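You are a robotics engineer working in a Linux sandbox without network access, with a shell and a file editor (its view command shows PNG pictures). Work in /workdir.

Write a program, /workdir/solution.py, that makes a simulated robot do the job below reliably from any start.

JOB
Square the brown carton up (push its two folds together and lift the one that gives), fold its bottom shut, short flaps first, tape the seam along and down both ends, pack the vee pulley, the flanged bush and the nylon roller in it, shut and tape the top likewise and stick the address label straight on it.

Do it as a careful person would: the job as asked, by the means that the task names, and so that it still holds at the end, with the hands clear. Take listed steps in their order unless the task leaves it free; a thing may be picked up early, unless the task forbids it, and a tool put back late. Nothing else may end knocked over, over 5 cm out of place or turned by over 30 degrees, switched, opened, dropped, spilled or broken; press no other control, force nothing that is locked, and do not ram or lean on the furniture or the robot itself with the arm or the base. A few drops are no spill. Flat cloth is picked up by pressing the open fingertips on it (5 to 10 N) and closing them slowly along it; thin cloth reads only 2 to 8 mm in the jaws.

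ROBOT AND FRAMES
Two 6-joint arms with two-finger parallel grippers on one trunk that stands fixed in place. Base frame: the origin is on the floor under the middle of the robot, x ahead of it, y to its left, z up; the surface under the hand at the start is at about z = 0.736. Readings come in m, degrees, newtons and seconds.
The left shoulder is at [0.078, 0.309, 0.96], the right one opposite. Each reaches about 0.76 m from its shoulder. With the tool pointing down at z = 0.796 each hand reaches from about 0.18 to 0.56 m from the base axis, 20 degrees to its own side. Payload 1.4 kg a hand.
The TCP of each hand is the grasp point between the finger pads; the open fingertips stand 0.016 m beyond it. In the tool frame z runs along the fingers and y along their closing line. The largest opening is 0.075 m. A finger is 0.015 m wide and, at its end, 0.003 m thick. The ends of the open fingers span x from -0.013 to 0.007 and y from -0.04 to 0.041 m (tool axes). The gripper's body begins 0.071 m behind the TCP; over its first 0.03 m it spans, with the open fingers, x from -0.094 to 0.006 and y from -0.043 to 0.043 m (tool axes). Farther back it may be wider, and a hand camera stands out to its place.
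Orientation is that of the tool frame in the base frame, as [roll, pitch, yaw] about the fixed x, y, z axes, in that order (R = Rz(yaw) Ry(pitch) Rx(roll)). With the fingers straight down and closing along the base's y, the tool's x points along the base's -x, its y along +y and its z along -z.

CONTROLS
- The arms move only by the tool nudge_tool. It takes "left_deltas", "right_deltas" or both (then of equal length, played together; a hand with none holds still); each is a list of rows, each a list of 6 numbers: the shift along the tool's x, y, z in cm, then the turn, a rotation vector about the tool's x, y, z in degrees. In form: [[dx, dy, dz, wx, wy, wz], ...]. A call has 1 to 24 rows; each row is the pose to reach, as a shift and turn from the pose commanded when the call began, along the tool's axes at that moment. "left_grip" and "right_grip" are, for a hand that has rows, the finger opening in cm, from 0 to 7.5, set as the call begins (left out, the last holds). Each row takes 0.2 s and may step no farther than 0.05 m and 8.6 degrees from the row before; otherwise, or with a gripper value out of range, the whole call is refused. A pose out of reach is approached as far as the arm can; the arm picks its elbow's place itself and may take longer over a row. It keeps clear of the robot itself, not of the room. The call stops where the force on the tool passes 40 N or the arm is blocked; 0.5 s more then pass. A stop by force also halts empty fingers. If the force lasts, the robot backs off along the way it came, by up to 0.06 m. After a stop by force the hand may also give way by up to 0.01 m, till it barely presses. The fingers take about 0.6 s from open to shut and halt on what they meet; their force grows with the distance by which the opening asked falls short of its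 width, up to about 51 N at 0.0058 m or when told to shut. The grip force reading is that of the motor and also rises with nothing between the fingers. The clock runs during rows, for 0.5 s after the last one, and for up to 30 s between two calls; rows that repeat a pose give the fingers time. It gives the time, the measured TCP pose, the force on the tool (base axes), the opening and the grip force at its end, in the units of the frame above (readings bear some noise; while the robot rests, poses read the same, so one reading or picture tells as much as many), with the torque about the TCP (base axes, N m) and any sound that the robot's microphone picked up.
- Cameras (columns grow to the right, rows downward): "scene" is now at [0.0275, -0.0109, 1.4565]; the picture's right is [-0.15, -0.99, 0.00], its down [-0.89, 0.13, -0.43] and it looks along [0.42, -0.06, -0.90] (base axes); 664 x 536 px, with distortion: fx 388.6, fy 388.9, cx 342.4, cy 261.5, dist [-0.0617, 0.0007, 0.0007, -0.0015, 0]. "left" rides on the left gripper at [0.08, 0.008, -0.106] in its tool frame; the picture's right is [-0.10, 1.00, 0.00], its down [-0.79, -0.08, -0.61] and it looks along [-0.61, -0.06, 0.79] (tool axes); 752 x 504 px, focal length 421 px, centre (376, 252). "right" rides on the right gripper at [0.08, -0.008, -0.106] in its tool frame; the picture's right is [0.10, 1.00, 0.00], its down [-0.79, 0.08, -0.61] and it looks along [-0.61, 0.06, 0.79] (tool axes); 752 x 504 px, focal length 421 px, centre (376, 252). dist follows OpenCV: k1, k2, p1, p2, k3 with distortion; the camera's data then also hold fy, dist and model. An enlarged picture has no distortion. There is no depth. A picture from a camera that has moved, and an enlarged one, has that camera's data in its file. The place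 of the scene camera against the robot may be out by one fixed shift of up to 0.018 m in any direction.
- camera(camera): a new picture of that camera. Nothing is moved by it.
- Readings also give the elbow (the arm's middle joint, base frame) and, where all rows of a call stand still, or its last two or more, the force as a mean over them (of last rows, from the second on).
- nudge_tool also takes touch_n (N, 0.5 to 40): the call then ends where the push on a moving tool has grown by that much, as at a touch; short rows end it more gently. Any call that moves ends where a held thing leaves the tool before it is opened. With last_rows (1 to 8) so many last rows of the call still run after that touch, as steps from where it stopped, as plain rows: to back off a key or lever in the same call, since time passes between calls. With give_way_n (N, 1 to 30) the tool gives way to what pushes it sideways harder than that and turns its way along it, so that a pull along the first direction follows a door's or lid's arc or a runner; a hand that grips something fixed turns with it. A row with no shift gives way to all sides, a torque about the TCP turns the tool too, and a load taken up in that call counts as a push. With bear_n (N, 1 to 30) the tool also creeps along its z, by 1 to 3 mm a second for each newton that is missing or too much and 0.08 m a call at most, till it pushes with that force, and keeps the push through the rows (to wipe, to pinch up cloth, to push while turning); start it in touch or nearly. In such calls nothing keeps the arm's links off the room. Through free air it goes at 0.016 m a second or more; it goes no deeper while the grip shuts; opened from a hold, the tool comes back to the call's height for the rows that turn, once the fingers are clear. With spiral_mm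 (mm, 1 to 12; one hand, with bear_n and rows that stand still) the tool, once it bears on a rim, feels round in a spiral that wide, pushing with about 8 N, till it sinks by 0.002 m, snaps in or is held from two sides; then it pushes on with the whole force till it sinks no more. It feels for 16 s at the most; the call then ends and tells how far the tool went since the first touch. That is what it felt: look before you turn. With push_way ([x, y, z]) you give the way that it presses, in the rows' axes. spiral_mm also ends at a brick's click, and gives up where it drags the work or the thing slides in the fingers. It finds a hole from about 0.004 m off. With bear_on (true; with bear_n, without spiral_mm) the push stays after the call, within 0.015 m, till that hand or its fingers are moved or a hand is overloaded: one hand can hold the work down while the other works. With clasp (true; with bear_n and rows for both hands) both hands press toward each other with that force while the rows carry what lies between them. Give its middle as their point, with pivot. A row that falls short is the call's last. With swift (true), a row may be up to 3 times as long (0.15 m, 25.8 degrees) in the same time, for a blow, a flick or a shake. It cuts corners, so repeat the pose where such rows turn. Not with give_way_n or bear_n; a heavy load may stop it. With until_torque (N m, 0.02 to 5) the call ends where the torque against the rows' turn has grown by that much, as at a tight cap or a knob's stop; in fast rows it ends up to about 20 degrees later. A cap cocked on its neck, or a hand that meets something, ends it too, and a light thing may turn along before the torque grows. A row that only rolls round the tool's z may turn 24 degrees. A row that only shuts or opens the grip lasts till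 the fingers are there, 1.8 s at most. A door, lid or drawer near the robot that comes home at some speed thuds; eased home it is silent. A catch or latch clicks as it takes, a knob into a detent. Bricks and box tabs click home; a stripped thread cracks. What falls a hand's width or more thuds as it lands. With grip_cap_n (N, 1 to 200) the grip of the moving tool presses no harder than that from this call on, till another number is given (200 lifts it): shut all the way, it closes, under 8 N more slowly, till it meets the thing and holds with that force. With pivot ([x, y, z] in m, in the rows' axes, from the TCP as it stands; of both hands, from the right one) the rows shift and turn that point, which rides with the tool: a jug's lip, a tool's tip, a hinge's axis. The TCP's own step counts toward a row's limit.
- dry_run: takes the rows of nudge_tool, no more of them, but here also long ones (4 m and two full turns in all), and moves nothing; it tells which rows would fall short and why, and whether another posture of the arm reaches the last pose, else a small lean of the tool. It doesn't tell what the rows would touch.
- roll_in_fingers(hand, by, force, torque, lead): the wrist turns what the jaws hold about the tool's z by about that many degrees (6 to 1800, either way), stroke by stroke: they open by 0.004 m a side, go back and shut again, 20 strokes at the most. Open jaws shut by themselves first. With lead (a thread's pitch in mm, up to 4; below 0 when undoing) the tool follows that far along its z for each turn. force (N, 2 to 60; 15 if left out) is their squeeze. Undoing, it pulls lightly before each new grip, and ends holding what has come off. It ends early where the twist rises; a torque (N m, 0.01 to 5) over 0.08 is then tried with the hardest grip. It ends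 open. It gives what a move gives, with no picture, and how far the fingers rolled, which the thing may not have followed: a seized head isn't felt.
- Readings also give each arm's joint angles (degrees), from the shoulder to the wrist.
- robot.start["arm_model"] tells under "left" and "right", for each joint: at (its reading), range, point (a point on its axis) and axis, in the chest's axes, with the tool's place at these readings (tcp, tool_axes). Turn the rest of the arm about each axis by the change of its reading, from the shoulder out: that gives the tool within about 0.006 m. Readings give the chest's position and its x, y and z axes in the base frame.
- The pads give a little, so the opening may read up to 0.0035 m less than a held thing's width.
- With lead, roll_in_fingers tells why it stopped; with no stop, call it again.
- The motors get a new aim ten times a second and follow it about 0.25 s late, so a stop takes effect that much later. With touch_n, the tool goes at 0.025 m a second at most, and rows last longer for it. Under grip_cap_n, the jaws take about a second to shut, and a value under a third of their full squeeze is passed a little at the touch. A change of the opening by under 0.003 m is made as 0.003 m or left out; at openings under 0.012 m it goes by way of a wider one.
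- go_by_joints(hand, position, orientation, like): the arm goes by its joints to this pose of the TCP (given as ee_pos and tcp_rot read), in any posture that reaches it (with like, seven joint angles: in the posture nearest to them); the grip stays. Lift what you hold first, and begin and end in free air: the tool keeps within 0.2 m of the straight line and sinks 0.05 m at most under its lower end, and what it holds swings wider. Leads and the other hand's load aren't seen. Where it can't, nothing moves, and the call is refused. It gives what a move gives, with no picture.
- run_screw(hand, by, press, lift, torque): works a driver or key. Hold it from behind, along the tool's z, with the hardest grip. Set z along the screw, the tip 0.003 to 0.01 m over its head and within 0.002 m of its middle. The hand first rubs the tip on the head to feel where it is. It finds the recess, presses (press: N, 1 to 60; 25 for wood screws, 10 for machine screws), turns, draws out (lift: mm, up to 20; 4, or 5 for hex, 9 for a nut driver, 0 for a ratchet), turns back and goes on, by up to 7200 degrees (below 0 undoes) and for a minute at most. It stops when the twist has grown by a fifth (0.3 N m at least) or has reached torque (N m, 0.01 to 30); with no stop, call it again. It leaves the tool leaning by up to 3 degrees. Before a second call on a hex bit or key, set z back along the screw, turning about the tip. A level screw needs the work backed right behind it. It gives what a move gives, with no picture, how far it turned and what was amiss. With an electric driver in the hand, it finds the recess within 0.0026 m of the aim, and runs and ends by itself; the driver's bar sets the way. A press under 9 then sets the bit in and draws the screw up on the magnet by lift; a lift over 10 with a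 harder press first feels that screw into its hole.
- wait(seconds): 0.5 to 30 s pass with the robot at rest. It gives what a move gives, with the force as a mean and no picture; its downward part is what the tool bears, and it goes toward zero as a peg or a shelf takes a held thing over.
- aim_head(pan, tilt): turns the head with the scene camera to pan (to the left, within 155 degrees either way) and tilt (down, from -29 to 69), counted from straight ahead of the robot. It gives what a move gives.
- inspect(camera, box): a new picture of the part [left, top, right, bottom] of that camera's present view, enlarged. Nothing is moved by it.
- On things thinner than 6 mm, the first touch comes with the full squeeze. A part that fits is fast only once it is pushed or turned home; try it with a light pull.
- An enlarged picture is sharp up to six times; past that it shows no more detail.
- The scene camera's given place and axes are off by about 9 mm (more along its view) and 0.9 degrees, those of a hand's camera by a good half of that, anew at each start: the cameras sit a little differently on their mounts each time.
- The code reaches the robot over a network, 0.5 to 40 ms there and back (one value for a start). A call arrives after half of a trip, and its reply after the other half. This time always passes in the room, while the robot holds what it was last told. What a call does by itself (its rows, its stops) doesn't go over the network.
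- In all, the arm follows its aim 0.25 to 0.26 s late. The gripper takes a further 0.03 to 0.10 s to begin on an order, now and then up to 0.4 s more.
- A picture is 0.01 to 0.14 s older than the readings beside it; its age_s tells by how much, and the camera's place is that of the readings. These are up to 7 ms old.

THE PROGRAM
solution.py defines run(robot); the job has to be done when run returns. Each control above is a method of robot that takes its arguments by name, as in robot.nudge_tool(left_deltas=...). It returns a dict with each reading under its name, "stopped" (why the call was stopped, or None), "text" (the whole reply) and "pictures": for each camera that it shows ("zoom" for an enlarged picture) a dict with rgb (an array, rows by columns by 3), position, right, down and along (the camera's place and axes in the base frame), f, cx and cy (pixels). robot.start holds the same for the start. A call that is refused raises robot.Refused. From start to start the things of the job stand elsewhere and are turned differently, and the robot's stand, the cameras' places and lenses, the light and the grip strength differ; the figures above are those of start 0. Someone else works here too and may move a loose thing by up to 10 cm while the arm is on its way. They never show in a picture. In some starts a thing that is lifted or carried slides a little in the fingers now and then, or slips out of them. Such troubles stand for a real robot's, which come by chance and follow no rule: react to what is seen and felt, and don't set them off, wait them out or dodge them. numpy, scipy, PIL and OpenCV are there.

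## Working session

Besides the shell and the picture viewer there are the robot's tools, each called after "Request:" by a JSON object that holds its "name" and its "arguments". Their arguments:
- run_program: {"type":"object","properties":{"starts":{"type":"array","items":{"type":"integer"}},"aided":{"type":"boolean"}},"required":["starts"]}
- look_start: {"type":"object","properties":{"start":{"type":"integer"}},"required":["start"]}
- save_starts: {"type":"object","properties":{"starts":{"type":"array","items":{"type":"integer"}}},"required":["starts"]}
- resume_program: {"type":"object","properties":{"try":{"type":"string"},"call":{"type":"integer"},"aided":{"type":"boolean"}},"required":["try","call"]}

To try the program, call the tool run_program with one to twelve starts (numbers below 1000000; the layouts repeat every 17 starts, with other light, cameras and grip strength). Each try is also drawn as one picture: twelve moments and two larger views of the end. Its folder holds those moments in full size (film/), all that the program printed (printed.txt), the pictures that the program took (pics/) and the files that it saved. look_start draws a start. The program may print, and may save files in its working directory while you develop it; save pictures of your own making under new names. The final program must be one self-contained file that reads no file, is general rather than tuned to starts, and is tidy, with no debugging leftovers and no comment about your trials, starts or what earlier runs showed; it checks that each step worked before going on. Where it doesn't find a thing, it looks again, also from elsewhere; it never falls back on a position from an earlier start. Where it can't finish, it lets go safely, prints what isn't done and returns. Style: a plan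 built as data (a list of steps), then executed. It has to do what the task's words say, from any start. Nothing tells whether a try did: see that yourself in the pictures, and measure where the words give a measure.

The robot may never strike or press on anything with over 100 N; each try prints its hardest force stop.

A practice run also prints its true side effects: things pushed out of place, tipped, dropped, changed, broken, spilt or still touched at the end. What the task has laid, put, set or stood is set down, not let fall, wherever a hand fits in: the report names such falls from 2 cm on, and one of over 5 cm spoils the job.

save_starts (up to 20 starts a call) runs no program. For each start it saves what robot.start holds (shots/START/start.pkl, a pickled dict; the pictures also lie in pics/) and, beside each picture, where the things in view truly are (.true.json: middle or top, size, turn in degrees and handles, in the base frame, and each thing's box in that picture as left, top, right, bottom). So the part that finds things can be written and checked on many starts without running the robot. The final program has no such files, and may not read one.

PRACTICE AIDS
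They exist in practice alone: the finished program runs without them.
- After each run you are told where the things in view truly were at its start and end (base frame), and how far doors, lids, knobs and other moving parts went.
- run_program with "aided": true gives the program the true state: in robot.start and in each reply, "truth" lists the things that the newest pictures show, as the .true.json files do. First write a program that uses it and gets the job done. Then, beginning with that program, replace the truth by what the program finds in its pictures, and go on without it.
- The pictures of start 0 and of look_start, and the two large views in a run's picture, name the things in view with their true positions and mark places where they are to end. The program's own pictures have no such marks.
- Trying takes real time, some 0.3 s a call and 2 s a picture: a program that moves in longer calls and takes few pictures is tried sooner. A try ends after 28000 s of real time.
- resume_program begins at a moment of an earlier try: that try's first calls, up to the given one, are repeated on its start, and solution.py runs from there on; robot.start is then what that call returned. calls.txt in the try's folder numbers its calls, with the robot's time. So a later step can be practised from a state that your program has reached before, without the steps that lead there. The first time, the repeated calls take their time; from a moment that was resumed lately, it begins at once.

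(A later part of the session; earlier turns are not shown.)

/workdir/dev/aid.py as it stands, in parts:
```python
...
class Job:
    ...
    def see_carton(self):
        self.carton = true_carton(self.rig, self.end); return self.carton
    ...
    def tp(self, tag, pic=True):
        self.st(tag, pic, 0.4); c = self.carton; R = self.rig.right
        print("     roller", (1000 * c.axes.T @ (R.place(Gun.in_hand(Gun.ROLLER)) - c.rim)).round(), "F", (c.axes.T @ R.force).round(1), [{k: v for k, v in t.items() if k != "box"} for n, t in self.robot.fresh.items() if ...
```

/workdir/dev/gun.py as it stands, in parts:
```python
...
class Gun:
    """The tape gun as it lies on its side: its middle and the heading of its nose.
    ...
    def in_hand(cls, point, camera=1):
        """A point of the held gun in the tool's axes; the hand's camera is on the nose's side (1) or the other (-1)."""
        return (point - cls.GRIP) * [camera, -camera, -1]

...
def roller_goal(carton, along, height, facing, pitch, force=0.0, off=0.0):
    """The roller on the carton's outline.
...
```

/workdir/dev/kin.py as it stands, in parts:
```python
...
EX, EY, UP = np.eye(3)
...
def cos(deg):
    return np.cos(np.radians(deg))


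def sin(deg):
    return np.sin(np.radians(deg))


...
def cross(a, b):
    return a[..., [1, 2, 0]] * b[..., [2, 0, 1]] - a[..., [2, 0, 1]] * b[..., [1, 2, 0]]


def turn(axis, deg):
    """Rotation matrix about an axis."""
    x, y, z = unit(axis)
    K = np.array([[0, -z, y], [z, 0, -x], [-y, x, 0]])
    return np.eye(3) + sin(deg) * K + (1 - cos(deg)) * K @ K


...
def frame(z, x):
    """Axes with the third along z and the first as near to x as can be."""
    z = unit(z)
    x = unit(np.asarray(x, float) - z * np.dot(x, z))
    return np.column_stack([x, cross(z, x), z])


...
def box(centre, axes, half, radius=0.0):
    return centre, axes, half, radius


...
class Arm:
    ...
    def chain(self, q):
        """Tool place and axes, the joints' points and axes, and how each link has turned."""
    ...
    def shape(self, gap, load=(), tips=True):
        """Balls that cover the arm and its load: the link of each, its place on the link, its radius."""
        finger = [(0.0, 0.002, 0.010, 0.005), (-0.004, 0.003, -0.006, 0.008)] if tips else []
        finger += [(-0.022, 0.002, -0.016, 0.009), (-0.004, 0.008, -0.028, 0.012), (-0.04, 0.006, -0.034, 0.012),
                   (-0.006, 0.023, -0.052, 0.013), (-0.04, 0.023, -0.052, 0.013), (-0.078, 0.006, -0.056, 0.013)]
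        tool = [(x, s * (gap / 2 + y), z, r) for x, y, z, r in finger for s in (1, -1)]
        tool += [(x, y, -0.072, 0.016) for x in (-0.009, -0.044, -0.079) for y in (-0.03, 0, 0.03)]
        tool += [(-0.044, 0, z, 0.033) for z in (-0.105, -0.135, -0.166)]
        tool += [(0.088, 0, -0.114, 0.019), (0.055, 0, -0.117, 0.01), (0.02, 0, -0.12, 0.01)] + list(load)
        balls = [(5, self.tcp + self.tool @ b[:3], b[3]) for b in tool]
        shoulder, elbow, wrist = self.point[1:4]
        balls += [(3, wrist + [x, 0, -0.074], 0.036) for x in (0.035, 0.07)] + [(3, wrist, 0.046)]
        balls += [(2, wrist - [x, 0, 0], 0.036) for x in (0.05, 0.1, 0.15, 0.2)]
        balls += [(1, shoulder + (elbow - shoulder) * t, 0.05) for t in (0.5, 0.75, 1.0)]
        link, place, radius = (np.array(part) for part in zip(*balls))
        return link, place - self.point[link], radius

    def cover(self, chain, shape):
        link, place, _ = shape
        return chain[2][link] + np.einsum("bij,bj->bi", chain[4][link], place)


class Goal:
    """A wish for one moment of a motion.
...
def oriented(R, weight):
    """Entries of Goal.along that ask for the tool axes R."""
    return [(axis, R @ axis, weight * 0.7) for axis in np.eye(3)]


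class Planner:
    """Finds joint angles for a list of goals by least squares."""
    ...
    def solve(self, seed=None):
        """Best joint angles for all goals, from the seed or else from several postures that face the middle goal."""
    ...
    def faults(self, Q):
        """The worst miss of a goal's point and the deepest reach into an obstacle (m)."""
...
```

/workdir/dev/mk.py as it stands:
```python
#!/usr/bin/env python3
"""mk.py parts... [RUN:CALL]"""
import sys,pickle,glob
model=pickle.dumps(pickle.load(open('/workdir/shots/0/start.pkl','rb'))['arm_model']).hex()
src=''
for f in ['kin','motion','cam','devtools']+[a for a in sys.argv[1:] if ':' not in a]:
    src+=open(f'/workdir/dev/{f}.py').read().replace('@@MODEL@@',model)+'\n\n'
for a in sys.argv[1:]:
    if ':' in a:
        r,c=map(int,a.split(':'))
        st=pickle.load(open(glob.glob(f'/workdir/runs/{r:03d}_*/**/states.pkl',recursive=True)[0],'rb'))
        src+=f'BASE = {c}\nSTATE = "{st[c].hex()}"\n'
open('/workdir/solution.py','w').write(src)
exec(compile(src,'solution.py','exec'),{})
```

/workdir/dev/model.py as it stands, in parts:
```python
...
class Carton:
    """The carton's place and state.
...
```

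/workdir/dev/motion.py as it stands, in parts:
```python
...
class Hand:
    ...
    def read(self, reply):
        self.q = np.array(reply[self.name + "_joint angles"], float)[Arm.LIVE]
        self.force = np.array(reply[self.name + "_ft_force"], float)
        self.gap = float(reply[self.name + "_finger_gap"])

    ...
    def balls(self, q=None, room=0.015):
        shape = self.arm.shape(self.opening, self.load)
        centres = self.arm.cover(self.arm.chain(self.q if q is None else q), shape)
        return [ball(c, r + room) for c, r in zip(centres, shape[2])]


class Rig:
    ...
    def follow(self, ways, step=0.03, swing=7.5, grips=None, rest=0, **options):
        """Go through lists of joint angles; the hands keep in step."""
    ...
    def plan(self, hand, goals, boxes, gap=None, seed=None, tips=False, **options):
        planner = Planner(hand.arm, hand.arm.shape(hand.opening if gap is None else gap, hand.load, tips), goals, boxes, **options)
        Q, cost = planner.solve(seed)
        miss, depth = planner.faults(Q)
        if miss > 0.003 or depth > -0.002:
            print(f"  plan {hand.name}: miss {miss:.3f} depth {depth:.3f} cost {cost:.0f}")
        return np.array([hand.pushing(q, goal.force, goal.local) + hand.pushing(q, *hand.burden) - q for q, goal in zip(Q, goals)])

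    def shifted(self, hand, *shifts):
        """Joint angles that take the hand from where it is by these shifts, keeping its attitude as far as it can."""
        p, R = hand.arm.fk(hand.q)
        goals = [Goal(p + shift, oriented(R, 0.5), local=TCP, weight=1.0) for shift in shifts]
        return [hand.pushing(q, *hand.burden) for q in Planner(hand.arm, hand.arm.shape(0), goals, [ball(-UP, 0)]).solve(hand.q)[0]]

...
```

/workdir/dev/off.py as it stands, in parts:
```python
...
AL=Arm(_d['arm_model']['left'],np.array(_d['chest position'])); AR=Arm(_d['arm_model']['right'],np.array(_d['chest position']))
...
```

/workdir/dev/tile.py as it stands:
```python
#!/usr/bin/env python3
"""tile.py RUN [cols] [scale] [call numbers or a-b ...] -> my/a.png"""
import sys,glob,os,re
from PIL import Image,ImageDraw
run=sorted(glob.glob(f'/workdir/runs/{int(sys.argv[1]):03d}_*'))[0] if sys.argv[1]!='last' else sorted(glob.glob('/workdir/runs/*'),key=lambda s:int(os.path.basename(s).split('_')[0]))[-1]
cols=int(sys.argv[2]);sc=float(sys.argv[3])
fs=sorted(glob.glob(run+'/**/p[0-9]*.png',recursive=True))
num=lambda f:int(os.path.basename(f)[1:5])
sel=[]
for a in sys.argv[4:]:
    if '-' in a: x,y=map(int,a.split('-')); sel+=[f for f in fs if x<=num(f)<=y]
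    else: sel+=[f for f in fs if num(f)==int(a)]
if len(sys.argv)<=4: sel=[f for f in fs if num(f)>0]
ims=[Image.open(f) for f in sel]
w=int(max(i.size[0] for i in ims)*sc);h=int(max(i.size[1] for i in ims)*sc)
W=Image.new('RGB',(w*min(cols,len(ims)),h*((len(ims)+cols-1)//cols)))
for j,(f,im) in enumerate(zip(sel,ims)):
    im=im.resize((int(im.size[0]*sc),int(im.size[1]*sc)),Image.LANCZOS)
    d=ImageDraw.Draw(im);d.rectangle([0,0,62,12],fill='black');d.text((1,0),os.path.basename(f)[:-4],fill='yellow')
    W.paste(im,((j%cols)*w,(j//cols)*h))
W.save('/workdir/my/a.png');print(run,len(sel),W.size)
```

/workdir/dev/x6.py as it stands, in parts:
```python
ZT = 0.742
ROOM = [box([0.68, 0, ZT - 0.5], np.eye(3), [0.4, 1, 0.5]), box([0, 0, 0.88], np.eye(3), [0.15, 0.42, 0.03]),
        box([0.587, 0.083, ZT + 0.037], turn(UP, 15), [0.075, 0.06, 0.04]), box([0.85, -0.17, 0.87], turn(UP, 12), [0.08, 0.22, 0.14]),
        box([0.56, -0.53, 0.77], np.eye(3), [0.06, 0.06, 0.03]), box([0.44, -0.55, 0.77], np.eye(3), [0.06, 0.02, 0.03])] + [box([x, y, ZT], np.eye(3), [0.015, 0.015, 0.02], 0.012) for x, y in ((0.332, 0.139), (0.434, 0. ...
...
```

View /workdir/runs/039_start6/film.png

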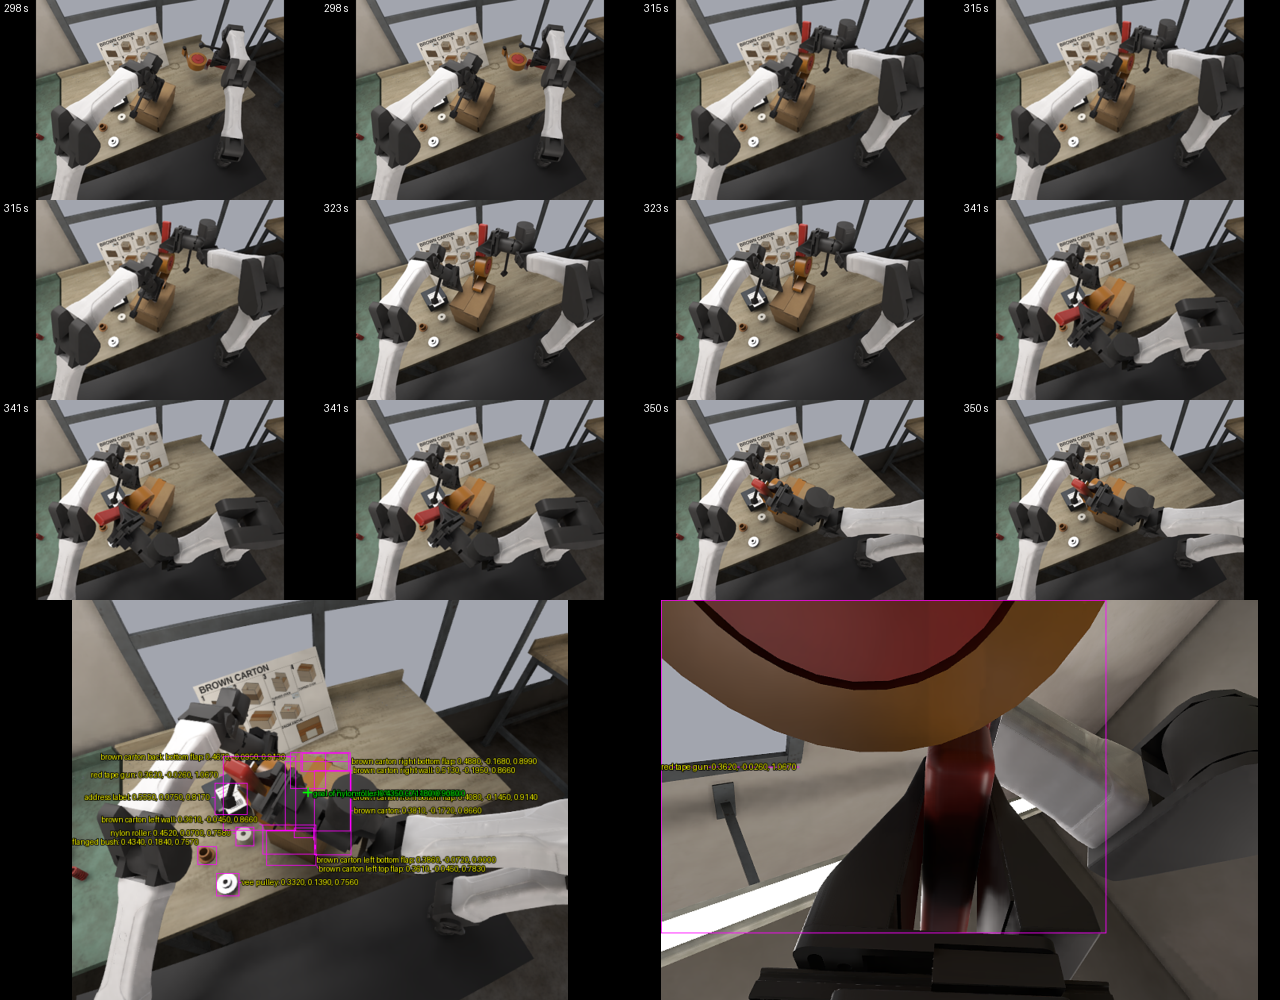

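```bash
cd /workdir && python3 - <<'E'
s=open('dev/kin.py').read()
s=s.replace("""        balls += [(2, wrist - [x, 0, 0], 0.036) for x in (0.05, 0.1, 0.15, 0.2)]
        balls += [(1, shoulder + (elbow - shoulder) * t, 0.05) for t in (0.5, 0.75, 1.0)]""","""        balls += [(2, wrist - [x, 0, 0], r) for x, r in ((0.05, 0.036), (0.1, 0.036), (0.15, 0.042), (0.2, 0.055), (0.245, 0.07))]
        balls += [(1, shoulder + (elbow - shoulder) * t, r) for t, r in ((0.5, 0.05), (0.75, 0.055), (1.0, 0.065))]""")
open('dev/kin.py','w').write(s)
E
cat > /tmp/s.py <<'E'
exec(open('/workdir/dev/off.py').read())
for f in ['model','x6','flaps','gun']: exec(open(f'/workdir/dev/{f}.py').read())
load_=[(*Gun.in_hand(p),r) for p,r in Gun.BALLS]
sr=AR.shape(0.022,load_); sl=AL.shape(0,tips=False)
room=[ROOM[1],box([-0.01,0,1.1],np.eye(3),[0.0,0.0,0.4],0.035)]
future = [(0.105,-0.045,90,-15),(0.04, 0, 0, -10), (0.0, 0, 0, 5), (-0.05, 0, 0, 25), (-0.1, 0, 0, 40), (-0.125, 0, -90, 45), (-0.105, -0.05, -90, 52)]
for x in (0.43,0.47):
  for y in (-0.16,-0.1,-0.04):
    for az in (135,142,150):
        out=[]
        for z in (0.732+0.123,0.732+0.048):
            c=Carton([x,y,z],turn(UP,az-180))
            P=Planner(AR,sr,[roller_goal(c,*s) for s in future],room); Q,cost=P.solve([-12,24,108,-41,33,15]); m,d=P.faults(Q)
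            tool = c.axes @ frame([0, -sin(30), -cos(30)], -EX)
            PL=Planner(AL,sl,[Goal(c.rim + c.axes @ [-0.04, 0.058, 0], oriented(tool, 0.3))],room); QL,_=PL.solve([32,60,20,70,60,0])
            A=AL.cover(AL.chain(QL[0]),sl)
            cl=[(np.linalg.norm(A[:,None]-AR.cover(AR.chain(q),sr),axis=2)-sl[2][:,None]-sr[2]).min() for q in Q]
            out.append(f"cost {cost:.0f} depth {d:.3f} clear {min(cl[:4]):.3f} {min(cl[4:]):.3f} J6 {Q[0,4]:.0f} end {Q[-1].round().astype(int)} LJ4 {QL[0,2]:.0f}")
        print(x,y,az,' | '.join(out))
E
python3 /tmp/s.py
```

```text
0.43 -0.16 135 cost 7 depth -0.063 clear 0.031 0.019 J6 28 end [ 76  -3 159 -66 121 -52] LJ4 14 | cost 42 depth -0.025 clear 0.029 0.013 J6 28 end [ 70  12 162 -81 115 -43] LJ4 14
0.43 -0.16 142 cost 8 depth -0.057 clear 0.034 0.048 J6 23 end [ 75 -14 167 -63 114 -52] LJ4 14 | cost 81 depth -0.025 clear 0.032 0.037 J6 23 end [ 71   9 167 -81 111 -45] LJ4 14
0.43 -0.16 150 cost 54 depth -0.078 clear 0.036 0.055 J6 18 end [ 61 -39 167 -36  92 -42] LJ4 14 | cost 394 depth -0.068 clear 0.033 0.029 J6 18 end [ 43 -19 168 -51  73 -29] LJ4 14
0.43 -0.1 135 cost 6 depth -0.056 clear 0.028 -0.003 J6 36 end [ 79   9 146 -65 124 -52] LJ4 25 | cost 15 depth -0.008 clear 0.029 -0.001 J6 36 end [ 77  25 148 -81 122 -48] LJ4 19
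0.43 -0.1 142 cost 6 depth -0.056 clear 0.032 0.034 J6 31 end [ 79   1 155 -66 117 -52] LJ4 28 | cost 33 depth -0.020 clear 0.031 0.031 J6 31 end [ 74  16 158 -81 112 -44] LJ4 22
0.43 -0.1 150 cost 7 depth -0.053 clear 0.032 0.057 J6 25 end [ 78 -10 165 -65 108 -52] LJ4 31 | cost 49 depth -0.021 clear 0.029 0.062 J6 25 end [ 69   7 167 -81  99 -42] LJ4 26
0.43 -0.04 135 cost 5 depth -0.036 clear 0.027 -0.030 J6 45 end [ 81  19 132 -61 126 -52] LJ4 39 | cost 11 depth -0.008 clear 0.027 -0.027 J6 45 end [ 79  31 135 -75 124 -47] LJ4 34
0.43 -0.04 142 cost 5 depth -0.043 clear 0.030 0.006 J6 39 end [ 81  13 142 -64 119 -52] LJ4 41 | cost 12 depth -0.008 clear 0.030 0.010 J6 39 end [ 79  26 145 -80 117 -47] LJ4 36
0.43 -0.04 150 cost 6 depth -0.049 clear 0.031 0.042 J6 32 end [ 80   4 152 -66 110 -52] LJ4 44 | cost 25 depth -0.009 clear 0.029 0.046 J6 32 end [ 77  19 154 -81 107 -46] LJ4 51
0.47 -0.16 135 cost 6 depth -0.068 clear 0.031 0.011 J6 30 end [ 67   0 156 -66 112 -52] LJ4 14 | cost 35 depth -0.022 clear 0.028 0.007 J6 30 end [ 62  15 159 -81 107 -44] LJ4 14
0.47 -0.16 142 cost 7 depth -0.068 clear 0.034 0.043 J6 24 end [ 65 -10 165 -65 103 -52] LJ4 14 | cost 48 depth -0.028 clear 0.032 0.043 J6 24 end [ 56   7 167 -81  94 -42] LJ4 14
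0.47 -0.16 150 cost 26 depth -0.092 clear 0.036 0.050 J6 19 end [ 53 -29 167 -47  83 -45] LJ4 14 | cost 199 depth -0.058 clear 0.034 0.036 J6 19 end [ 41  -9 168 -64  71 -34] LJ4 14
0.47 -0.1 135 cost 5 depth -0.067 clear 0.027 -0.021 J6 37 end [ 71  11 144 -65 116 -52] LJ4 14 | cost 12 depth -0.008 clear 0.026 -0.015 J6 37 end [ 69  25 147 -81 114 -47] LJ4 14
0.47 -0.1 142 cost 6 depth -0.068 clear 0.030 0.018 J6 31 end [ 70   3 153 -66 108 -52] LJ4 14 | cost 27 depth -0.017 clear 0.030 0.015 J6 31 end [ 66  19 155 -81 105 -45] LJ4 14
0.47 -0.1 150 cost 6 depth -0.068 clear 0.034 0.052 J6 25 end [ 67  -6 162 -66  97 -52] LJ4 18 | cost 43 depth -0.026 clear 0.032 0.052 J6 25 end [ 60  10 163 -81  90 -43] LJ4 14
0.47 -0.04 135 cost 4 depth -0.067 clear 0.024 -0.039 J6 45 end [ 75  21 130 -60 120 -52] LJ4 27 | cost 11 depth -0.008 clear 0.025 -0.035 J6 45 end [ 72  32 133 -74 117 -47] LJ4 21
0.47 -0.04 142 cost 5 depth -0.067 clear 0.028 -0.005 J6 39 end [ 74  14 140 -64 112 -52] LJ4 30 | cost 11 depth -0.008 clear 0.029 -0.002 J6 39 end [ 72  27 142 -79 110 -47] LJ4 24
0.47 -0.04 150 cost 5 depth -0.067 clear 0.032 0.032 J6 32 end [ 72   6 150 -66 102 -52] LJ4 32 | cost 20 depth -0.014 clear 0.031 0.034 J6 32 end [ 69  21 152 -81  99 -47] LJ4 27
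```

```bash
cd /workdir && cat > dev/e27.py <<'E'
def main(robot):
    job = Job(robot); rig = job.rig; L, R = rig.left, rig.right
    c = job.see_carton(); job.room = ROOM[:4] + ROOM[6:]
    def goals_of(stages, T):
        goals = [roller_goal(c, *s) for s in stages]
        for g, s in zip(goals, stages): g.force += T * c.axes @ [-cos(s[2]), 0, sin(s[2])]; g.point = g.point + 0.012 * UP - 0.006 * c.w
        return goals
    def go(tag, *stages, pic=True, T=1.5):
        rig.follow({R: rig.plan(R, goals_of(stages, T), job.room, seed=R.q)}, step=0.008, swing=3); job.tp(tag, pic)
    future = [(0.04, 0, 0, -10), (0.0, 0, 0, 5), (-0.05, 0, 0, 25), (-0.1, 0, 0, 45), (-0.12, 0, -90, 48), (-0.105, -0.05, -90, 52)]
    Q = rig.plan(R, goals_of(future, 0), job.room, seed=R.q)
    swept = [b for q in Q for b in R.balls(q, 0.03)]
    tool = c.axes @ frame([0, -sin(45), -cos(45)], -EX)
    def at(h, press=0): return Goal(c.rim + c.axes @ [-0.06, 0.06, h], oriented(tool, 0.3), force=-press * UP, avoid=swept)
    way = rig.plan(L, [at(0.03), at(0.004), at(0.002, 13)], job.room, gap=0.0); print(way.round())
    rig.follow({L: rig.shifted(L, 0.005 * UP, 0.03 * UP)}, step=0.015)
    rig.follow({L: way[:1]}, grips={L: 0.0})
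    rig.follow({L: way[1:]}, step=0.012); job.tp("L on", False)
    go("top", (0.0, 0, 0, 5, 7), (-0.05, 0, 0, 25, 6), (-0.095, 0, 0, 40, 5), pic=False)
    go("over", (-0.125, 0.0, 0, 45, 2), pic=False)
    go("over", (-0.12, -0.015, -90, 48, 0))
    go("wall", (-0.105, -0.015, -90, 50, 4), pic=False)
    go("wall", (-0.105, -0.05, -90, 52, 4))
    for p in (40, 30, 20):
        go("cut", (-0.105, -0.05, -90, p, 4), T=0, pic=p < 30)
    go("away", (-0.105, -0.05, -90, 18, 0, 0.02), T=0)
E
python3 dev/mk.py model x6 aid flaps gun e27 38:123
```

```text
(no output)
```

Request:
{"name": "resume_program", "arguments": {"try": "038_start6", "call": 123, "aided": true}}

```text
start 6: the program ran to its end; ended at 346 s after 18 calls; force stops 0; side effects: pk carton back bottom is still touched; pk gun is still touched; picture: runs/040_start6/film.png
truly, at the start (base frame, m): brown carton middle [0.444, -0.187, 0.744], turned -96.0 degrees; vee pulley middle [0.332, 0.139, 0.756], turned -128.0 degrees; brown carton inside top [0.403, -0.182, 0.82], turned -96.0 degrees; flanged bush middle [0.434, 0.184, 0.757], turned 146.0 degrees; nylon roller middle [0.451, 0.069, 0.758], turned -34.0 degrees; address label middle [0.555, 0.074, 0.817], turned -75.0 degrees; top nut middle [0.378, 0.557, 0.749], turned 94.0 degrees; brown carton left bottom flap middle [0.366, -0.148, 0.75], turned to 0.0 degrees (shut 90.0, open 0.0); brown carton front bottom flap middle [0.359, -0.178, 0.744], turned to 0.0 degrees (shut 90.0, open 0.0); die spring middle [0.485, 0.524, 0.767], turned -86.0 degrees; brown carton left wall middle [0.448, -0.157, 0.75], turned to 2.0 degrees (shut 90.0, open 0.0); brown carton back bottom flap middle [0.343, -0.327, 0.753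], turned to 0.0 degrees (shut 90.0, open 0.0); brown carton back wall middle [0.429, -0.336, 0.753], turned to 178.0 degrees (shut 90.0, open 0.0); strip guide middle [0.343, 0.71, 0.747], turned -80.0 degrees; backing plate middle [0.468, 0.643, 0.752], turned -89.0 degrees; brown carton left top flap middle [0.53, -0.165, 0.75], turned to 0.0 degrees (shut 90.0, open 0.0)
truly, at the end (base frame, m): brown carton middle [0.388, -0.177, 0.866], turned -42.0 degrees; vee pulley middle [0.332, 0.139, 0.756], turned -128.0 degrees; brown carton inside top [0.439, -0.12, 0.908], turned -42.0 degrees; flanged bush middle [0.434, 0.184, 0.757], turned 146.0 degrees; nylon roller middle [0.452, 0.07, 0.758], turned -34.0 degrees; address label middle [0.555, 0.075, 0.817], turned -75.0 degrees; brown carton back bottom flap middle [0.47, -0.096, 0.914], turned to 90.7 degrees (shut 90.0, open 0.0); brown carton left bottom flap middle [0.389, -0.077, 0.9], turned to 104.8 degrees (shut 90.0, open 0.0); red tape gun middle [0.339, -0.033, 1.014], turned -57.0 degrees; brown carton back wall middle [0.496, -0.067, 0.866], turned to 92.6 degrees (shut 90.0, open 0.0); brown carton left wall middle [0.362, -0.051, 0.866], turned to 87.4 degrees (shut 90.0, open 0.0); brown carton front bottom flap middle [0.414, -0.149, 0.914], turned to 90.6 degrees (shut 90.0, open 0.0); brown carton right bottom flap middle [0.495, -0.168, 0.899], turned to 106.2 degrees (shut 90.0, open 0.0); brown carton left top flap middle [0.362, -0.051, 0.783], turned to -0.7 degrees (shut 90.0, open 0.0); brown carton right wall middle [0.521, -0.194, 0.866], turned to 87.4 degrees (shut 90.0, open 0.0); brown carton front top flap middle [0.389, -0.177, 0.78], turned to 1.5 degrees (shut 90.0, open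 0.0)
truly, parts that move: brown carton left bottom flap turns from 90 (shut) to 0 (open) degrees: 0 at the start, 0 to 104.8 on the way, 104.8 at the end; brown carton front bottom flap turns from 90 (shut) to 0 (open) degrees: 0 at the start, 0 to 90.7 on the way, 90.6 at the end; brown carton left wall turns from 90 (shut) to 0 (open) degrees: 2 at the start, 2 to 87.4 on the way, 87.4 at the end; brown carton back bottom flap turns from 90 (shut) to 0 (open) degrees: 0 at the start, 0 to 90.8 on the way, 90.7 at the end; brown carton back wall turns from 90 (shut) to 0 (open) degrees: 178 at the start, 92.6 to 178 on the way, 92.6 at the end; brown carton left top flap turns from 90 (shut) to 0 (open) degrees: 0 at the start, -0.7 to 0 on the way, -0.7 at the end; brown carton right bottom flap turns from 90 (shut) to 0 (open) degrees: 106.1 at the start, 106.1 to 106.2 on the way, 106.2 at the end; brown carton right wall turns from 90 (shut) to 0 (open) degrees: 87.3 at the start, 87.3 to 87.4 on the way, 87.4 at the end
[[26. 62. 28. 81. 40. -5.]
 [27. 65. 27. 81. 42. -7.]
 [27. 70. 29. 79. 52. -9.]]
126 L on [ 0.435 -0.122  0.866] az=-45 tilt=0 th=87 [ 91 106  91 105   2   0   0  -1] gaps 0 22 lag [-10  19 -65] [-11   0 -24]
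     roller [36. -1. 20.] F [3.3 1.2 3.9] []
  [127] nudge_tool stopped=None {'heard': 'rip, rip, rip, rip'}
  [128] nudge_tool stopped=None {'heard': 'rip, rip'}
128 top [ 0.435 -0.122  0.866] az=-45 tilt=0 th=87 [ 91 106  91 105   2   0   0  -1] gaps 0 22 lag [-10  19 -64] [ -3  -1 -10]
     roller [-109.    1.   30.] F [1.1 1.5 2.3] []
  [129] nudge_tool stopped=None {'heard': 'rip'}
129 over [ 0.435 -0.122  0.866] az=-45 tilt=0 th=87 [ 91 106  91 105   2   0   0  -1] gaps 0 22 lag [-10  19 -64] [ 0  2 27]
     roller [-142.   -5.   15.] F [-0.2  0.9 -2.1] []
130 over [ 0.435 -0.122  0.866] az=-45 tilt=0 th=87 [ 91 106  91 105   2   0   0  -1] gaps 0 22 lag [-10  19 -64] [ 1  1 23]
     roller [-139.   -7.   -8.] F [-1.1  0.6 -3. ] []
133 wall [ 0.438 -0.122  0.866] az=-43 tilt=0 th=87 [ 91 106  91 105   2   1   0  -1] gaps 0 22 lag [-10  19 -64] [26 -1 14]
     roller [-131.   -5.   -9.] F [-6.5  0.5 -3. ] []
  [134] nudge_tool stopped=None {'heard': 'rip'}
134 wall [ 0.438 -0.122  0.866] az=-43 tilt=0 th=87 [ 91 106  91 105   2   1   0  -1] gaps 0 22 lag [-10  19 -64] [23 -2  3]
     roller [-132.    2.  -38.] F [-3.7  0.1 -2. ] []
  [136] nudge_tool stopped=None {'heard': 'snap'}
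136 cut [ 0.44  -0.124  0.866] az=-42 tilt=0 th=87 [ 91 106  91 105   2   1   0  -1] gaps 0 22 lag [-11  19 -64] [26 -2 20]
     roller [-129.    4.  -34.] F [-3.5  1.4 -4.2] []
137 cut [ 0.441 -0.124  0.866] az=-42 tilt=0 th=87 [ 91 106  91 105   2   1   0  -1] gaps 0 22 lag [-11  19 -64] [28 -1 24]
     roller [-131.    6.  -30.] F [-5.2  1.4 -3.7] []
138 cut [ 0.441 -0.124  0.866] az=-42 tilt=0 th=87 [ 91 106  91 105   2   1   0  -1] gaps 0 22 lag [-12  19 -64] [31 -2 25]
     roller [-132.   12.  -22.] F [-6.9  1.  -2.3] []
140 away [ 0.441 -0.124  0.866] az=-42 tilt=0 th=87 [ 91 106  91 105   2   1   0  -1] gaps 0 22 lag [-11  19 -64] [ 4  2 34]
     roller [-148.    5.  -30.] F [ 0.4 -0.7 -4.8] []
```

```bash
cd /workdir && python3 dev/tile.py last 3 0.7; head -12 runs/040*/printed.txt
```

```text
/workdir/runs/040_start6 5 (1392, 750)
[[26. 62. 28. 81. 40. -5.]
 [27. 65. 27. 81. 42. -7.]
 [27. 70. 29. 79. 52. -9.]]
126 L on [ 0.435 -0.122  0.866] az=-45 tilt=0 th=87 [ 91 106  91 105   2   0   0  -1] gaps 0 22 lag [-10  19 -65] [-11   0 -24]
     roller [36. -1. 20.] F [3.3 1.2 3.9] []
  [127] nudge_tool stopped=None {'heard': 'rip, rip, rip, rip'}
  [128] nudge_tool stopped=None {'heard': 'rip, rip'}
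128 top [ 0.435 -0.122  0.866] az=-45 tilt=0 th=87 [ 91 106  91 105   2   0   0  -1] gaps 0 22 lag [-10  19 -64] [ -3  -1 -10]
     roller [-109.    1.   30.] F [1.1 1.5 2.3] []
  [129] nudge_tool stopped=None {'heard': 'rip'}
129 over [ 0.435 -0.122  0.866] az=-45 tilt=0 th=87 [ 91 106  91 105   2   0   0  -1] gaps 0 22 lag [-10  19 -64] [ 0  2 27]
     roller [-142.   -5.   15.] F [-0.2  0.9 -2.1] []
```

View /workdir/my/a.png

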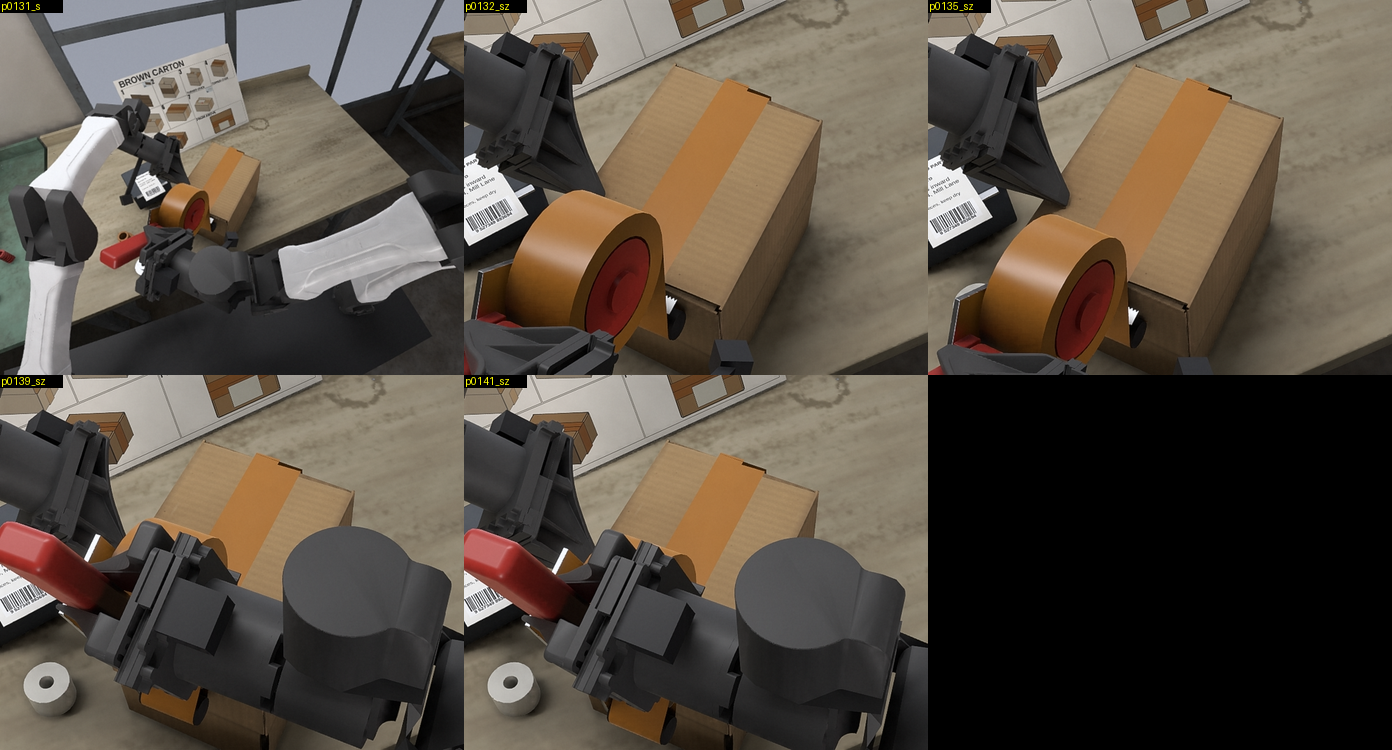

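```bash
cd /workdir
cat > /tmp/s.py <<'E'
exec(open('/workdir/dev/off.py').read())
for f in ['model','x6','flaps','gun']: exec(open(f'/workdir/dev/{f}.py').read())
room=[ROOM[0],ROOM[1],box([-0.01,0,1.1],np.eye(3),[0.0,0.0,0.4],0.035)]
for x,y,az in ((0.43,-0.08,-30),(0.47,-0.08,-30),(0.43,-0.05,-15)):
  for toe in (30,45):
    axes=turn(UP,az); u,w,n=axes.T; res={}
    for A,s in ((AL,1),(AR,-1)):
        goals=[]
        for p,h in ((20,0.11),(55,0.16),(95,0.105),(95,0.06)):
            d=u*cos(p)-n*sin(p); z=d*cos(toe)-s*w*sin(toe)
            goals.append(Goal(np.array([x,y,ZT+h])+s*0.077*w,oriented(frame(z,cross(d,w)*-1),0.5)))
        P=Planner(A,A.shape(0,tips=False),goals,room); Q,cost=P.solve(); res[s]=Q
        print(x,y,az,toe,s,round(cost),np.round(P.faults(Q),3),*Q.round().astype(int))
    sl=AL.shape(0)
    print('   clear',[round((np.linalg.norm(AL.cover(AL.chain(a),sl)[:,None]-AR.cover(AR.chain(b),AR.shape(0)),axis=2)-sl[2][:,None]-sl[2]).min(),3) for a,b in zip(res[1],res[-1])])
E
python3 /tmp/s.py; cat dev/e10.py dev/e11.py dev/e12.py dev/e14.py
```

```text
0.43 -0.08 -30 30 1 74 [ 0.    -0.031] [ 26  33 125 -46  57  -2] [27 35 82 29 58 -3] [27 75 18 81 60  4] [27 82 14 80 60  3]
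0.43 -0.08 -30 30 -1 9 [ 0.    -0.029] [ 39  13 163 -63 125  24] [ 23  -8 139   5  95  41] [  8  19 118  26  64  43] [  8  26 121  17  64  43]
   clear [np.float64(0.145), np.float64(0.145), np.float64(0.145), np.float64(0.145)]
0.43 -0.08 -30 45 1 70 [ 0.    -0.029] [ 22  39 116 -39  37  -6] [23 42 75 34 41 -9] [23 78 18 80 45  2] [23 85 14 79 46  0]
0.43 -0.08 -30 45 -1 12 [ 0.    -0.025] [ 29  12 167 -70 102  18] [ 15  -9 148 -13  77  36] [  3  18 130   7  51  44] [  3  26 132  -3  51  44]
   clear [np.float64(0.147), np.float64(0.147), np.float64(0.147), np.float64(0.147)]
0.47 -0.08 -30 30 1 613 [ 0.    -0.033] [ 20  82  10  79  31 -45] [ 25  72  10  79  56 -12] [25 77 14 75 60  6] [25 82 14 72 60  5]
0.47 -0.08 -30 30 -1 9 [ 0.    -0.047] [ 33  17 156 -62 120  21] [ 20   0 131   4  93  39] [  7  27 107  30  64  42] [  7  33 110  22  64  42]
   clear [np.float64(0.147), np.float64(0.145), np.float64(0.144), np.float64(0.144)]
0.47 -0.08 -30 45 1 383 [ 0.   -0.03] [ 18  86  10  80  17 -60] [ 21  76  10  78  39 -19] [21 80 14 73 45  6] [21 85 14 70 46  5]
0.47 -0.08 -30 45 -1 8 [ 0.    -0.033] [ 24  21 161 -77  96  16] [ 13   0 140 -13  76  35] [  3  25 119  11  51  44] [  3  32 121   2  51  43]
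   clear [np.float64(0.149), np.float64(0.147), np.float64(0.147), np.float64(0.147)]
0.43 -0.05 -15 30 1 14 [ 0.    -0.048] [ 28  27 139 -57  72   5] [ 26  22 103  16  66  10] [23 61 45 72 60 11] [23 66 46 68 60 10]
0.43 -0.05 -15 30 -1 10 [ 0.    -0.035] [ 31  16 161 -68 104  15] [ 20  -1 132   4  83  29] [ 11  30 102  38  61  30] [ 11  35 104  30  61  30]
   clear [np.float64(0.145), np.float64(0.145), np.float64(0.145), np.float64(0.145)]
0.43 -0.05 -15 45 1 12 [ 0.    -0.041] [ 21  31 134 -56  51   2] [ 20  27 102  12  48   6] [19 61 53 65 45  7] [19 66 52 62 45  6]
0.43 -0.05 -15 45 -1 9 [ 0.    -0.032] [ 20  21 162 -78  79  11] [ 12   1 138  -9  64  25] [  6  29 111  24  47  30] [  6  36 113  16  47  29]
   clear [np.float64(0.147), np.float64(0.147), np.float64(0.147), np.float64(0.147)]
def main(robot):
    rig = make_rig(robot); L, R = rig.left, rig.right
    T = robot.truth["brown carton"]
    c = np.array(T["centre"]); c[2] = ZT
    u = heading(T["yaw"]); w = cross(UP, u)
    rig.note(robot.aim_head(pan=-20, tilt=55))
    def lean(d, deg, wt=0.3): return oriented(frame(d * sin(deg) - UP * cos(deg), -w), wt)
    def st(tag): show(rig, tag); print("     ", carton_state(rig))
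    A = c - 0.105 * u; C = c + 0.255 * u
    stages = [(20, 0.0), (40, 0.025), (65, 0.07), (90, 0.125), (110, 0.135)]
    def corner(a, s): return A + (s + 0.21) * u + 0.15 * (u * cos(a) + UP * sin(a))
    QL = rig.plan(L, [Goal(A - 0.02 * u + 0.04 * UP, lean(u, 30)), Goal(A - 0.02 * u + 0.002 * UP, lean(u, 30))]
                  + [Goal(A + (s - 0.003) * u + 0.002 * UP, lean(u, max(30, a - 55))) for a, s in stages]
                  + [Goal(A + 0.06 * u + 0.045 * UP, lean(u, 58)), Goal(A - 0.04 * u + 0.12 * UP, lean(u, 50))], ROOM, gap=0)
    QR = rig.plan(R, [Goal(C + 0.02 * u + 0.04 * UP, lean(-u, 0)), Goal(C + 0.02 * u + 0.002 * UP, lean(-u, 0)), Goal(C + 0.006 * u + 0.002 * UP, lean(-u, 0)), Goal(C + 0.004 * u + 0.03 * UP, lean(-u, 0))]
                  + [Goal(corner(a, s) + 0.006 * u - 0.008 * UP, lean(-u, -max(0, a - 90) / 2)) for a, s in stages + [(130, 0.135), (150, 0.135)]], ROOM, gap=0)
    rig.travel({L: QL[0], R: QR[0]}, ROOM, grips={L: 0, R: 0})
    sv = shot(rig, "scene")
    rig.follow({L: [L.pushing(QL[1], -2 * UP), L.pushing(QL[2], 4 * u - 2 * UP)], R: [R.pushing(QR[1], -2 * UP), R.pushing(QR[2], -4 * u - UP), R.pushing(QR[3], -4 * u + UP)]}, step=0.012); st("lift")
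    for F in (22, 26, 30):
        rig.follow({L: [L.pushing(QL[2], F * u + (0.08 * F - 3) * UP)], R: [R.pushing(QR[3], -F * u + (0.5 - 0.1 * F) * UP)]}, step=0.015, rest=2); st(F)
        if robot.fresh["brown carton left wall"]["now"] > 5: break
    for i, (a, s) in enumerate(stages):
        F = 7 if a < 30 else 3 if a < 50 else 1.5
        d = unit(corner(a, s) - A - s * u)
        rig.follow({L: [L.pushing(QL[2 + i], F * u - 1 * UP)], R: [R.pushing(QR[4 + i], -F * d)]}, step=0.015); st(a)
    zoom(rig, "scene", sv, c + 0.08 * u + 0.05 * UP, 0.55)
    rig.follow({L: QL[-2:]}, step=0.02); st("left away")
    for i in (-2, -1):
        rig.follow({R: [R.pushing(QR[i], -1.5 * UP)]}, step=0.012); st("over")
    zoom(rig, "scene", sv, c + 0.08 * u + 0.05 * UP, 0.55)
    rig.follow({R: QR[-2:-6:-1]}, step=0.012); st("back")
    zoom(rig, "scene", sv, c + 0.08 * u + 0.05 * UP, 0.55)
    rig.note(robot.wait(seconds=5)); st("wait")
def main(robot):
    rig = make_rig(robot); L, R = rig.left, rig.right
    sv = shot(rig, "scene")
    T = robot.fresh["brown carton"]
    c = np.array(T["centre"]); c[2] = ZT
    u = heading(T["yaw"]); w = cross(UP, u)
    def lean(d, deg, wt=0.3): return oriented(frame(d * sin(deg) - UP * cos(deg), -w), wt)
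    def st(tag): show(rig, tag, "r"); print("     ", carton_state(rig))
    A = c - 0.105 * u
    now = [11, 0, 26]
    def go(a1, s1, F1, tag=""):
        n = int(max(abs(a1 - now[0]) / 12, abs(s1 - now[1]) / 0.04)) + 1
        S = np.linspace(now, [a1, s1, F1], n + 1)[1:]; now[:] = S[-1]
        QL = rig.plan(L, [Goal(A + (s - 0.003 - 0.03 * (a > 118)) * u + (0.008 if s > 0 else 0.002) * UP, lean(u, 55 if s > 0.05 else 35)) for a, s, F in S], ROOM, gap=0, seed=L.q)
        QR = rig.plan(R, [Goal(A + (s + 0.216) * u + 0.15 * (u * cos(a) + UP * sin(a)) - 0.006 * UP, lean(-u, -max(0, a - 90) / 2)) for a, s, F in S], ROOM, gap=0, seed=R.q)
        ways = {R: [R.pushing(q, -F * (u * cos(a) + UP * sin(a))) for q, (a, s, F) in zip(QR, S)]}
        if tag != "free": ways[L] = [L.pushing(q, max(0, F * cos(a)) * u) for q, (a, s, F) in zip(QL, S)]
        rig.follow(ways, step=0.012); st(f"{a1} {tag}")
    go(25, 0, 14); go(45, 0, 7); go(65, 0, 3); go(90, 0, 1); go(90, 0.13, 1); go(110, 0.13, 2)
    rig.follow({L: rig.plan(L, [Goal(A + 0.06 * u + 0.045 * UP, lean(u, 58)), Goal(A - 0.04 * u + 0.12 * UP, lean(u, 50))], ROOM, seed=L.q)}); st("left away")
    go(130, 0.13, 1, "free"); go(150, 0.13, 0, "free")
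    zoom(rig, "scene", sv, c + 0.08 * u + 0.05 * UP, 0.55)
    go(120, 0.13, 0, "free"); go(90, 0.13, 0, "free"); go(70, 0.15, 0, "free"); go(50, 0.15, 0, "free")
    zoom(rig, "scene", sv, c + 0.08 * u + 0.05 * UP, 0.55)
    rig.note(robot.wait(seconds=5)); st("wait")
def quarter(rig, sv, c0, c1, u, skew, panels, F=8, delta=0.0, d0=20, beta=50):
    L, R = rig.left, rig.right
    w = cross(UP, u)
    stages = [(c0, 0), (c0 + 0.04 * UP, 8)] + [(c0 + (c1 - c0) * a / 90 * [1, 1, 0] + (ZT + 0.165 - c0[2]) * UP, a) for a in (30, 55, 80)] + [(c1 + 0.02 * UP, 90), (c1, 90)]
    Q, N = {}, {}
    for h in (L, R):
        s = h.side; goals = []; N[h] = []
        for k, ((c, a), out) in enumerate([(stages[0], 0.03), (stages[0], 0)] + [(st, 0) for st in stages] + [(stages[-1], 0.03), ((c1 + 0.02 * UP, 90), 0.07)]):
            Rr = turn(u, -a); d = Rr @ (w * cos(d0) - UP * sin(d0)); z = d * cos(beta) + s * u * sin(beta)
            th = skew if k < 2 else 90
            e = Rr @ (u * cos(th) + UP * sin(th))
            moved = panels if k < 2 else [box(c, Rr @ frame(w, u), [0.105, 0.075, 0.123])]
            goals.append(Goal(c - s * u * (0.109 + out) - s * delta / 2 * e, oriented(frame(z, cross(d, u)), 0.3), avoid=moved))
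            N[h].append(s * unit(0.21 * u + delta * e))
        Q[h] = rig.plan(h, goals, ROOM, gap=0)
        print(h.name, [round(apart(h.arm.fk(q), (0, np.column_stack([x[1] for x in g.along])))[1]) for q, g in zip(Q[h], goals)])
    rig.travel({h: Q[h][0] for h in Q}, ROOM + panels)
    def go(a, b, **kw):
        rig.follow({h: [h.pushing(q, (F if k > 1 else 0) * n) for k, q, n in list(zip(range(99), Q[h], N[h]))[a:b]] for h in Q}, **kw); show(rig); print(carton_state(rig))
        zoom(rig, "scene", sv, c1, 0.6)
    go(1, 3, step=0.01); go(3, 6, step=0.02, swing=5); go(6, 9, step=0.015, swing=5)
    rig.follow({h: Q[h][8:] for h in Q}, step=0.012); print(carton_state(rig))
    zoom(rig, "scene", sv, c1, 0.6)
def main(robot):
    rig = make_rig(robot); L, R = rig.left, rig.right
    sv = shot(rig, "scene")
    T = robot.fresh
    u = heading(T["brown carton"]["yaw"]); w = cross(UP, u)
    panels = true_panels(rig)
    hinge = np.array(T["brown carton back bottom flap"]["pivot"]) - 0.04 * u
    def tool(a, s): return frame(w * cos(a) - UP * sin(a), s * u)
    best = None
    for s in (1, -1):
        end = np.array([0.44, -0.19, ZT + 0.171]) + 0.06 * w
        G = lambda h, a, b, back=0: Goal(h - (0.068 + back) * tool(b, s)[:, 2], oriented(tool(a, s), 0.4), local=np.zeros(3))
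        goals = [Goal(hinge - 0.068 * w - 0.05 * tool(35, s)[:, 2], oriented(tool(35, s), 0.4), local=np.zeros(3)), G(hinge, 35, 0), G(hinge, 35, 25), G(hinge + 0.05 * UP, 60, 60), G(end + 0.04 * UP - 0.04 * w, 85, 85), G(end + 0.03 * UP, 95, 95), G(end, 90, 90)]
        Q = rig.plan(R, goals, ROOM, gap=0.03)
        print(s, Q.round(0).tolist(), [round(apart(R.arm.fk(q), (0, np.column_stack([x[1] for x in g.along])))[1]) for q, g in zip(Q, goals)])
        if s == 1: best = Q
    Q = best
    QL = rig.plan(L, [Goal(L.place() - 0.05 * u + 0.05 * UP, oriented(L.arm.fk(L.q)[1], 0.3)), Goal(np.array([0.36, 0.12, 0.98]), oriented(frame(u - UP, -w), 0.3))], ROOM, seed=L.q)
    rig.follow({L: QL})
    rig.travel({R: Q[0]}, ROOM + panels, grips={R: 0.06})
    def st(tag): show(rig, tag, "r"); print("     ", R.gap, carton_state(rig)); zoom(rig, "scene", sv, [0.42, -0.2, 0.87], 0.6)
    rig.follow({R: Q[1:2]}, step=0.015); st("in")
    rig.follow({R: Q[2:3]}, step=0.008, grips={R: 0}, rest=1); st("pinch")
    rig.follow({R: Q[3:6]}, step=0.015, swing=5); st("turned")
    rig.follow({R: Q[6:]}, step=0.01); st("down")
```

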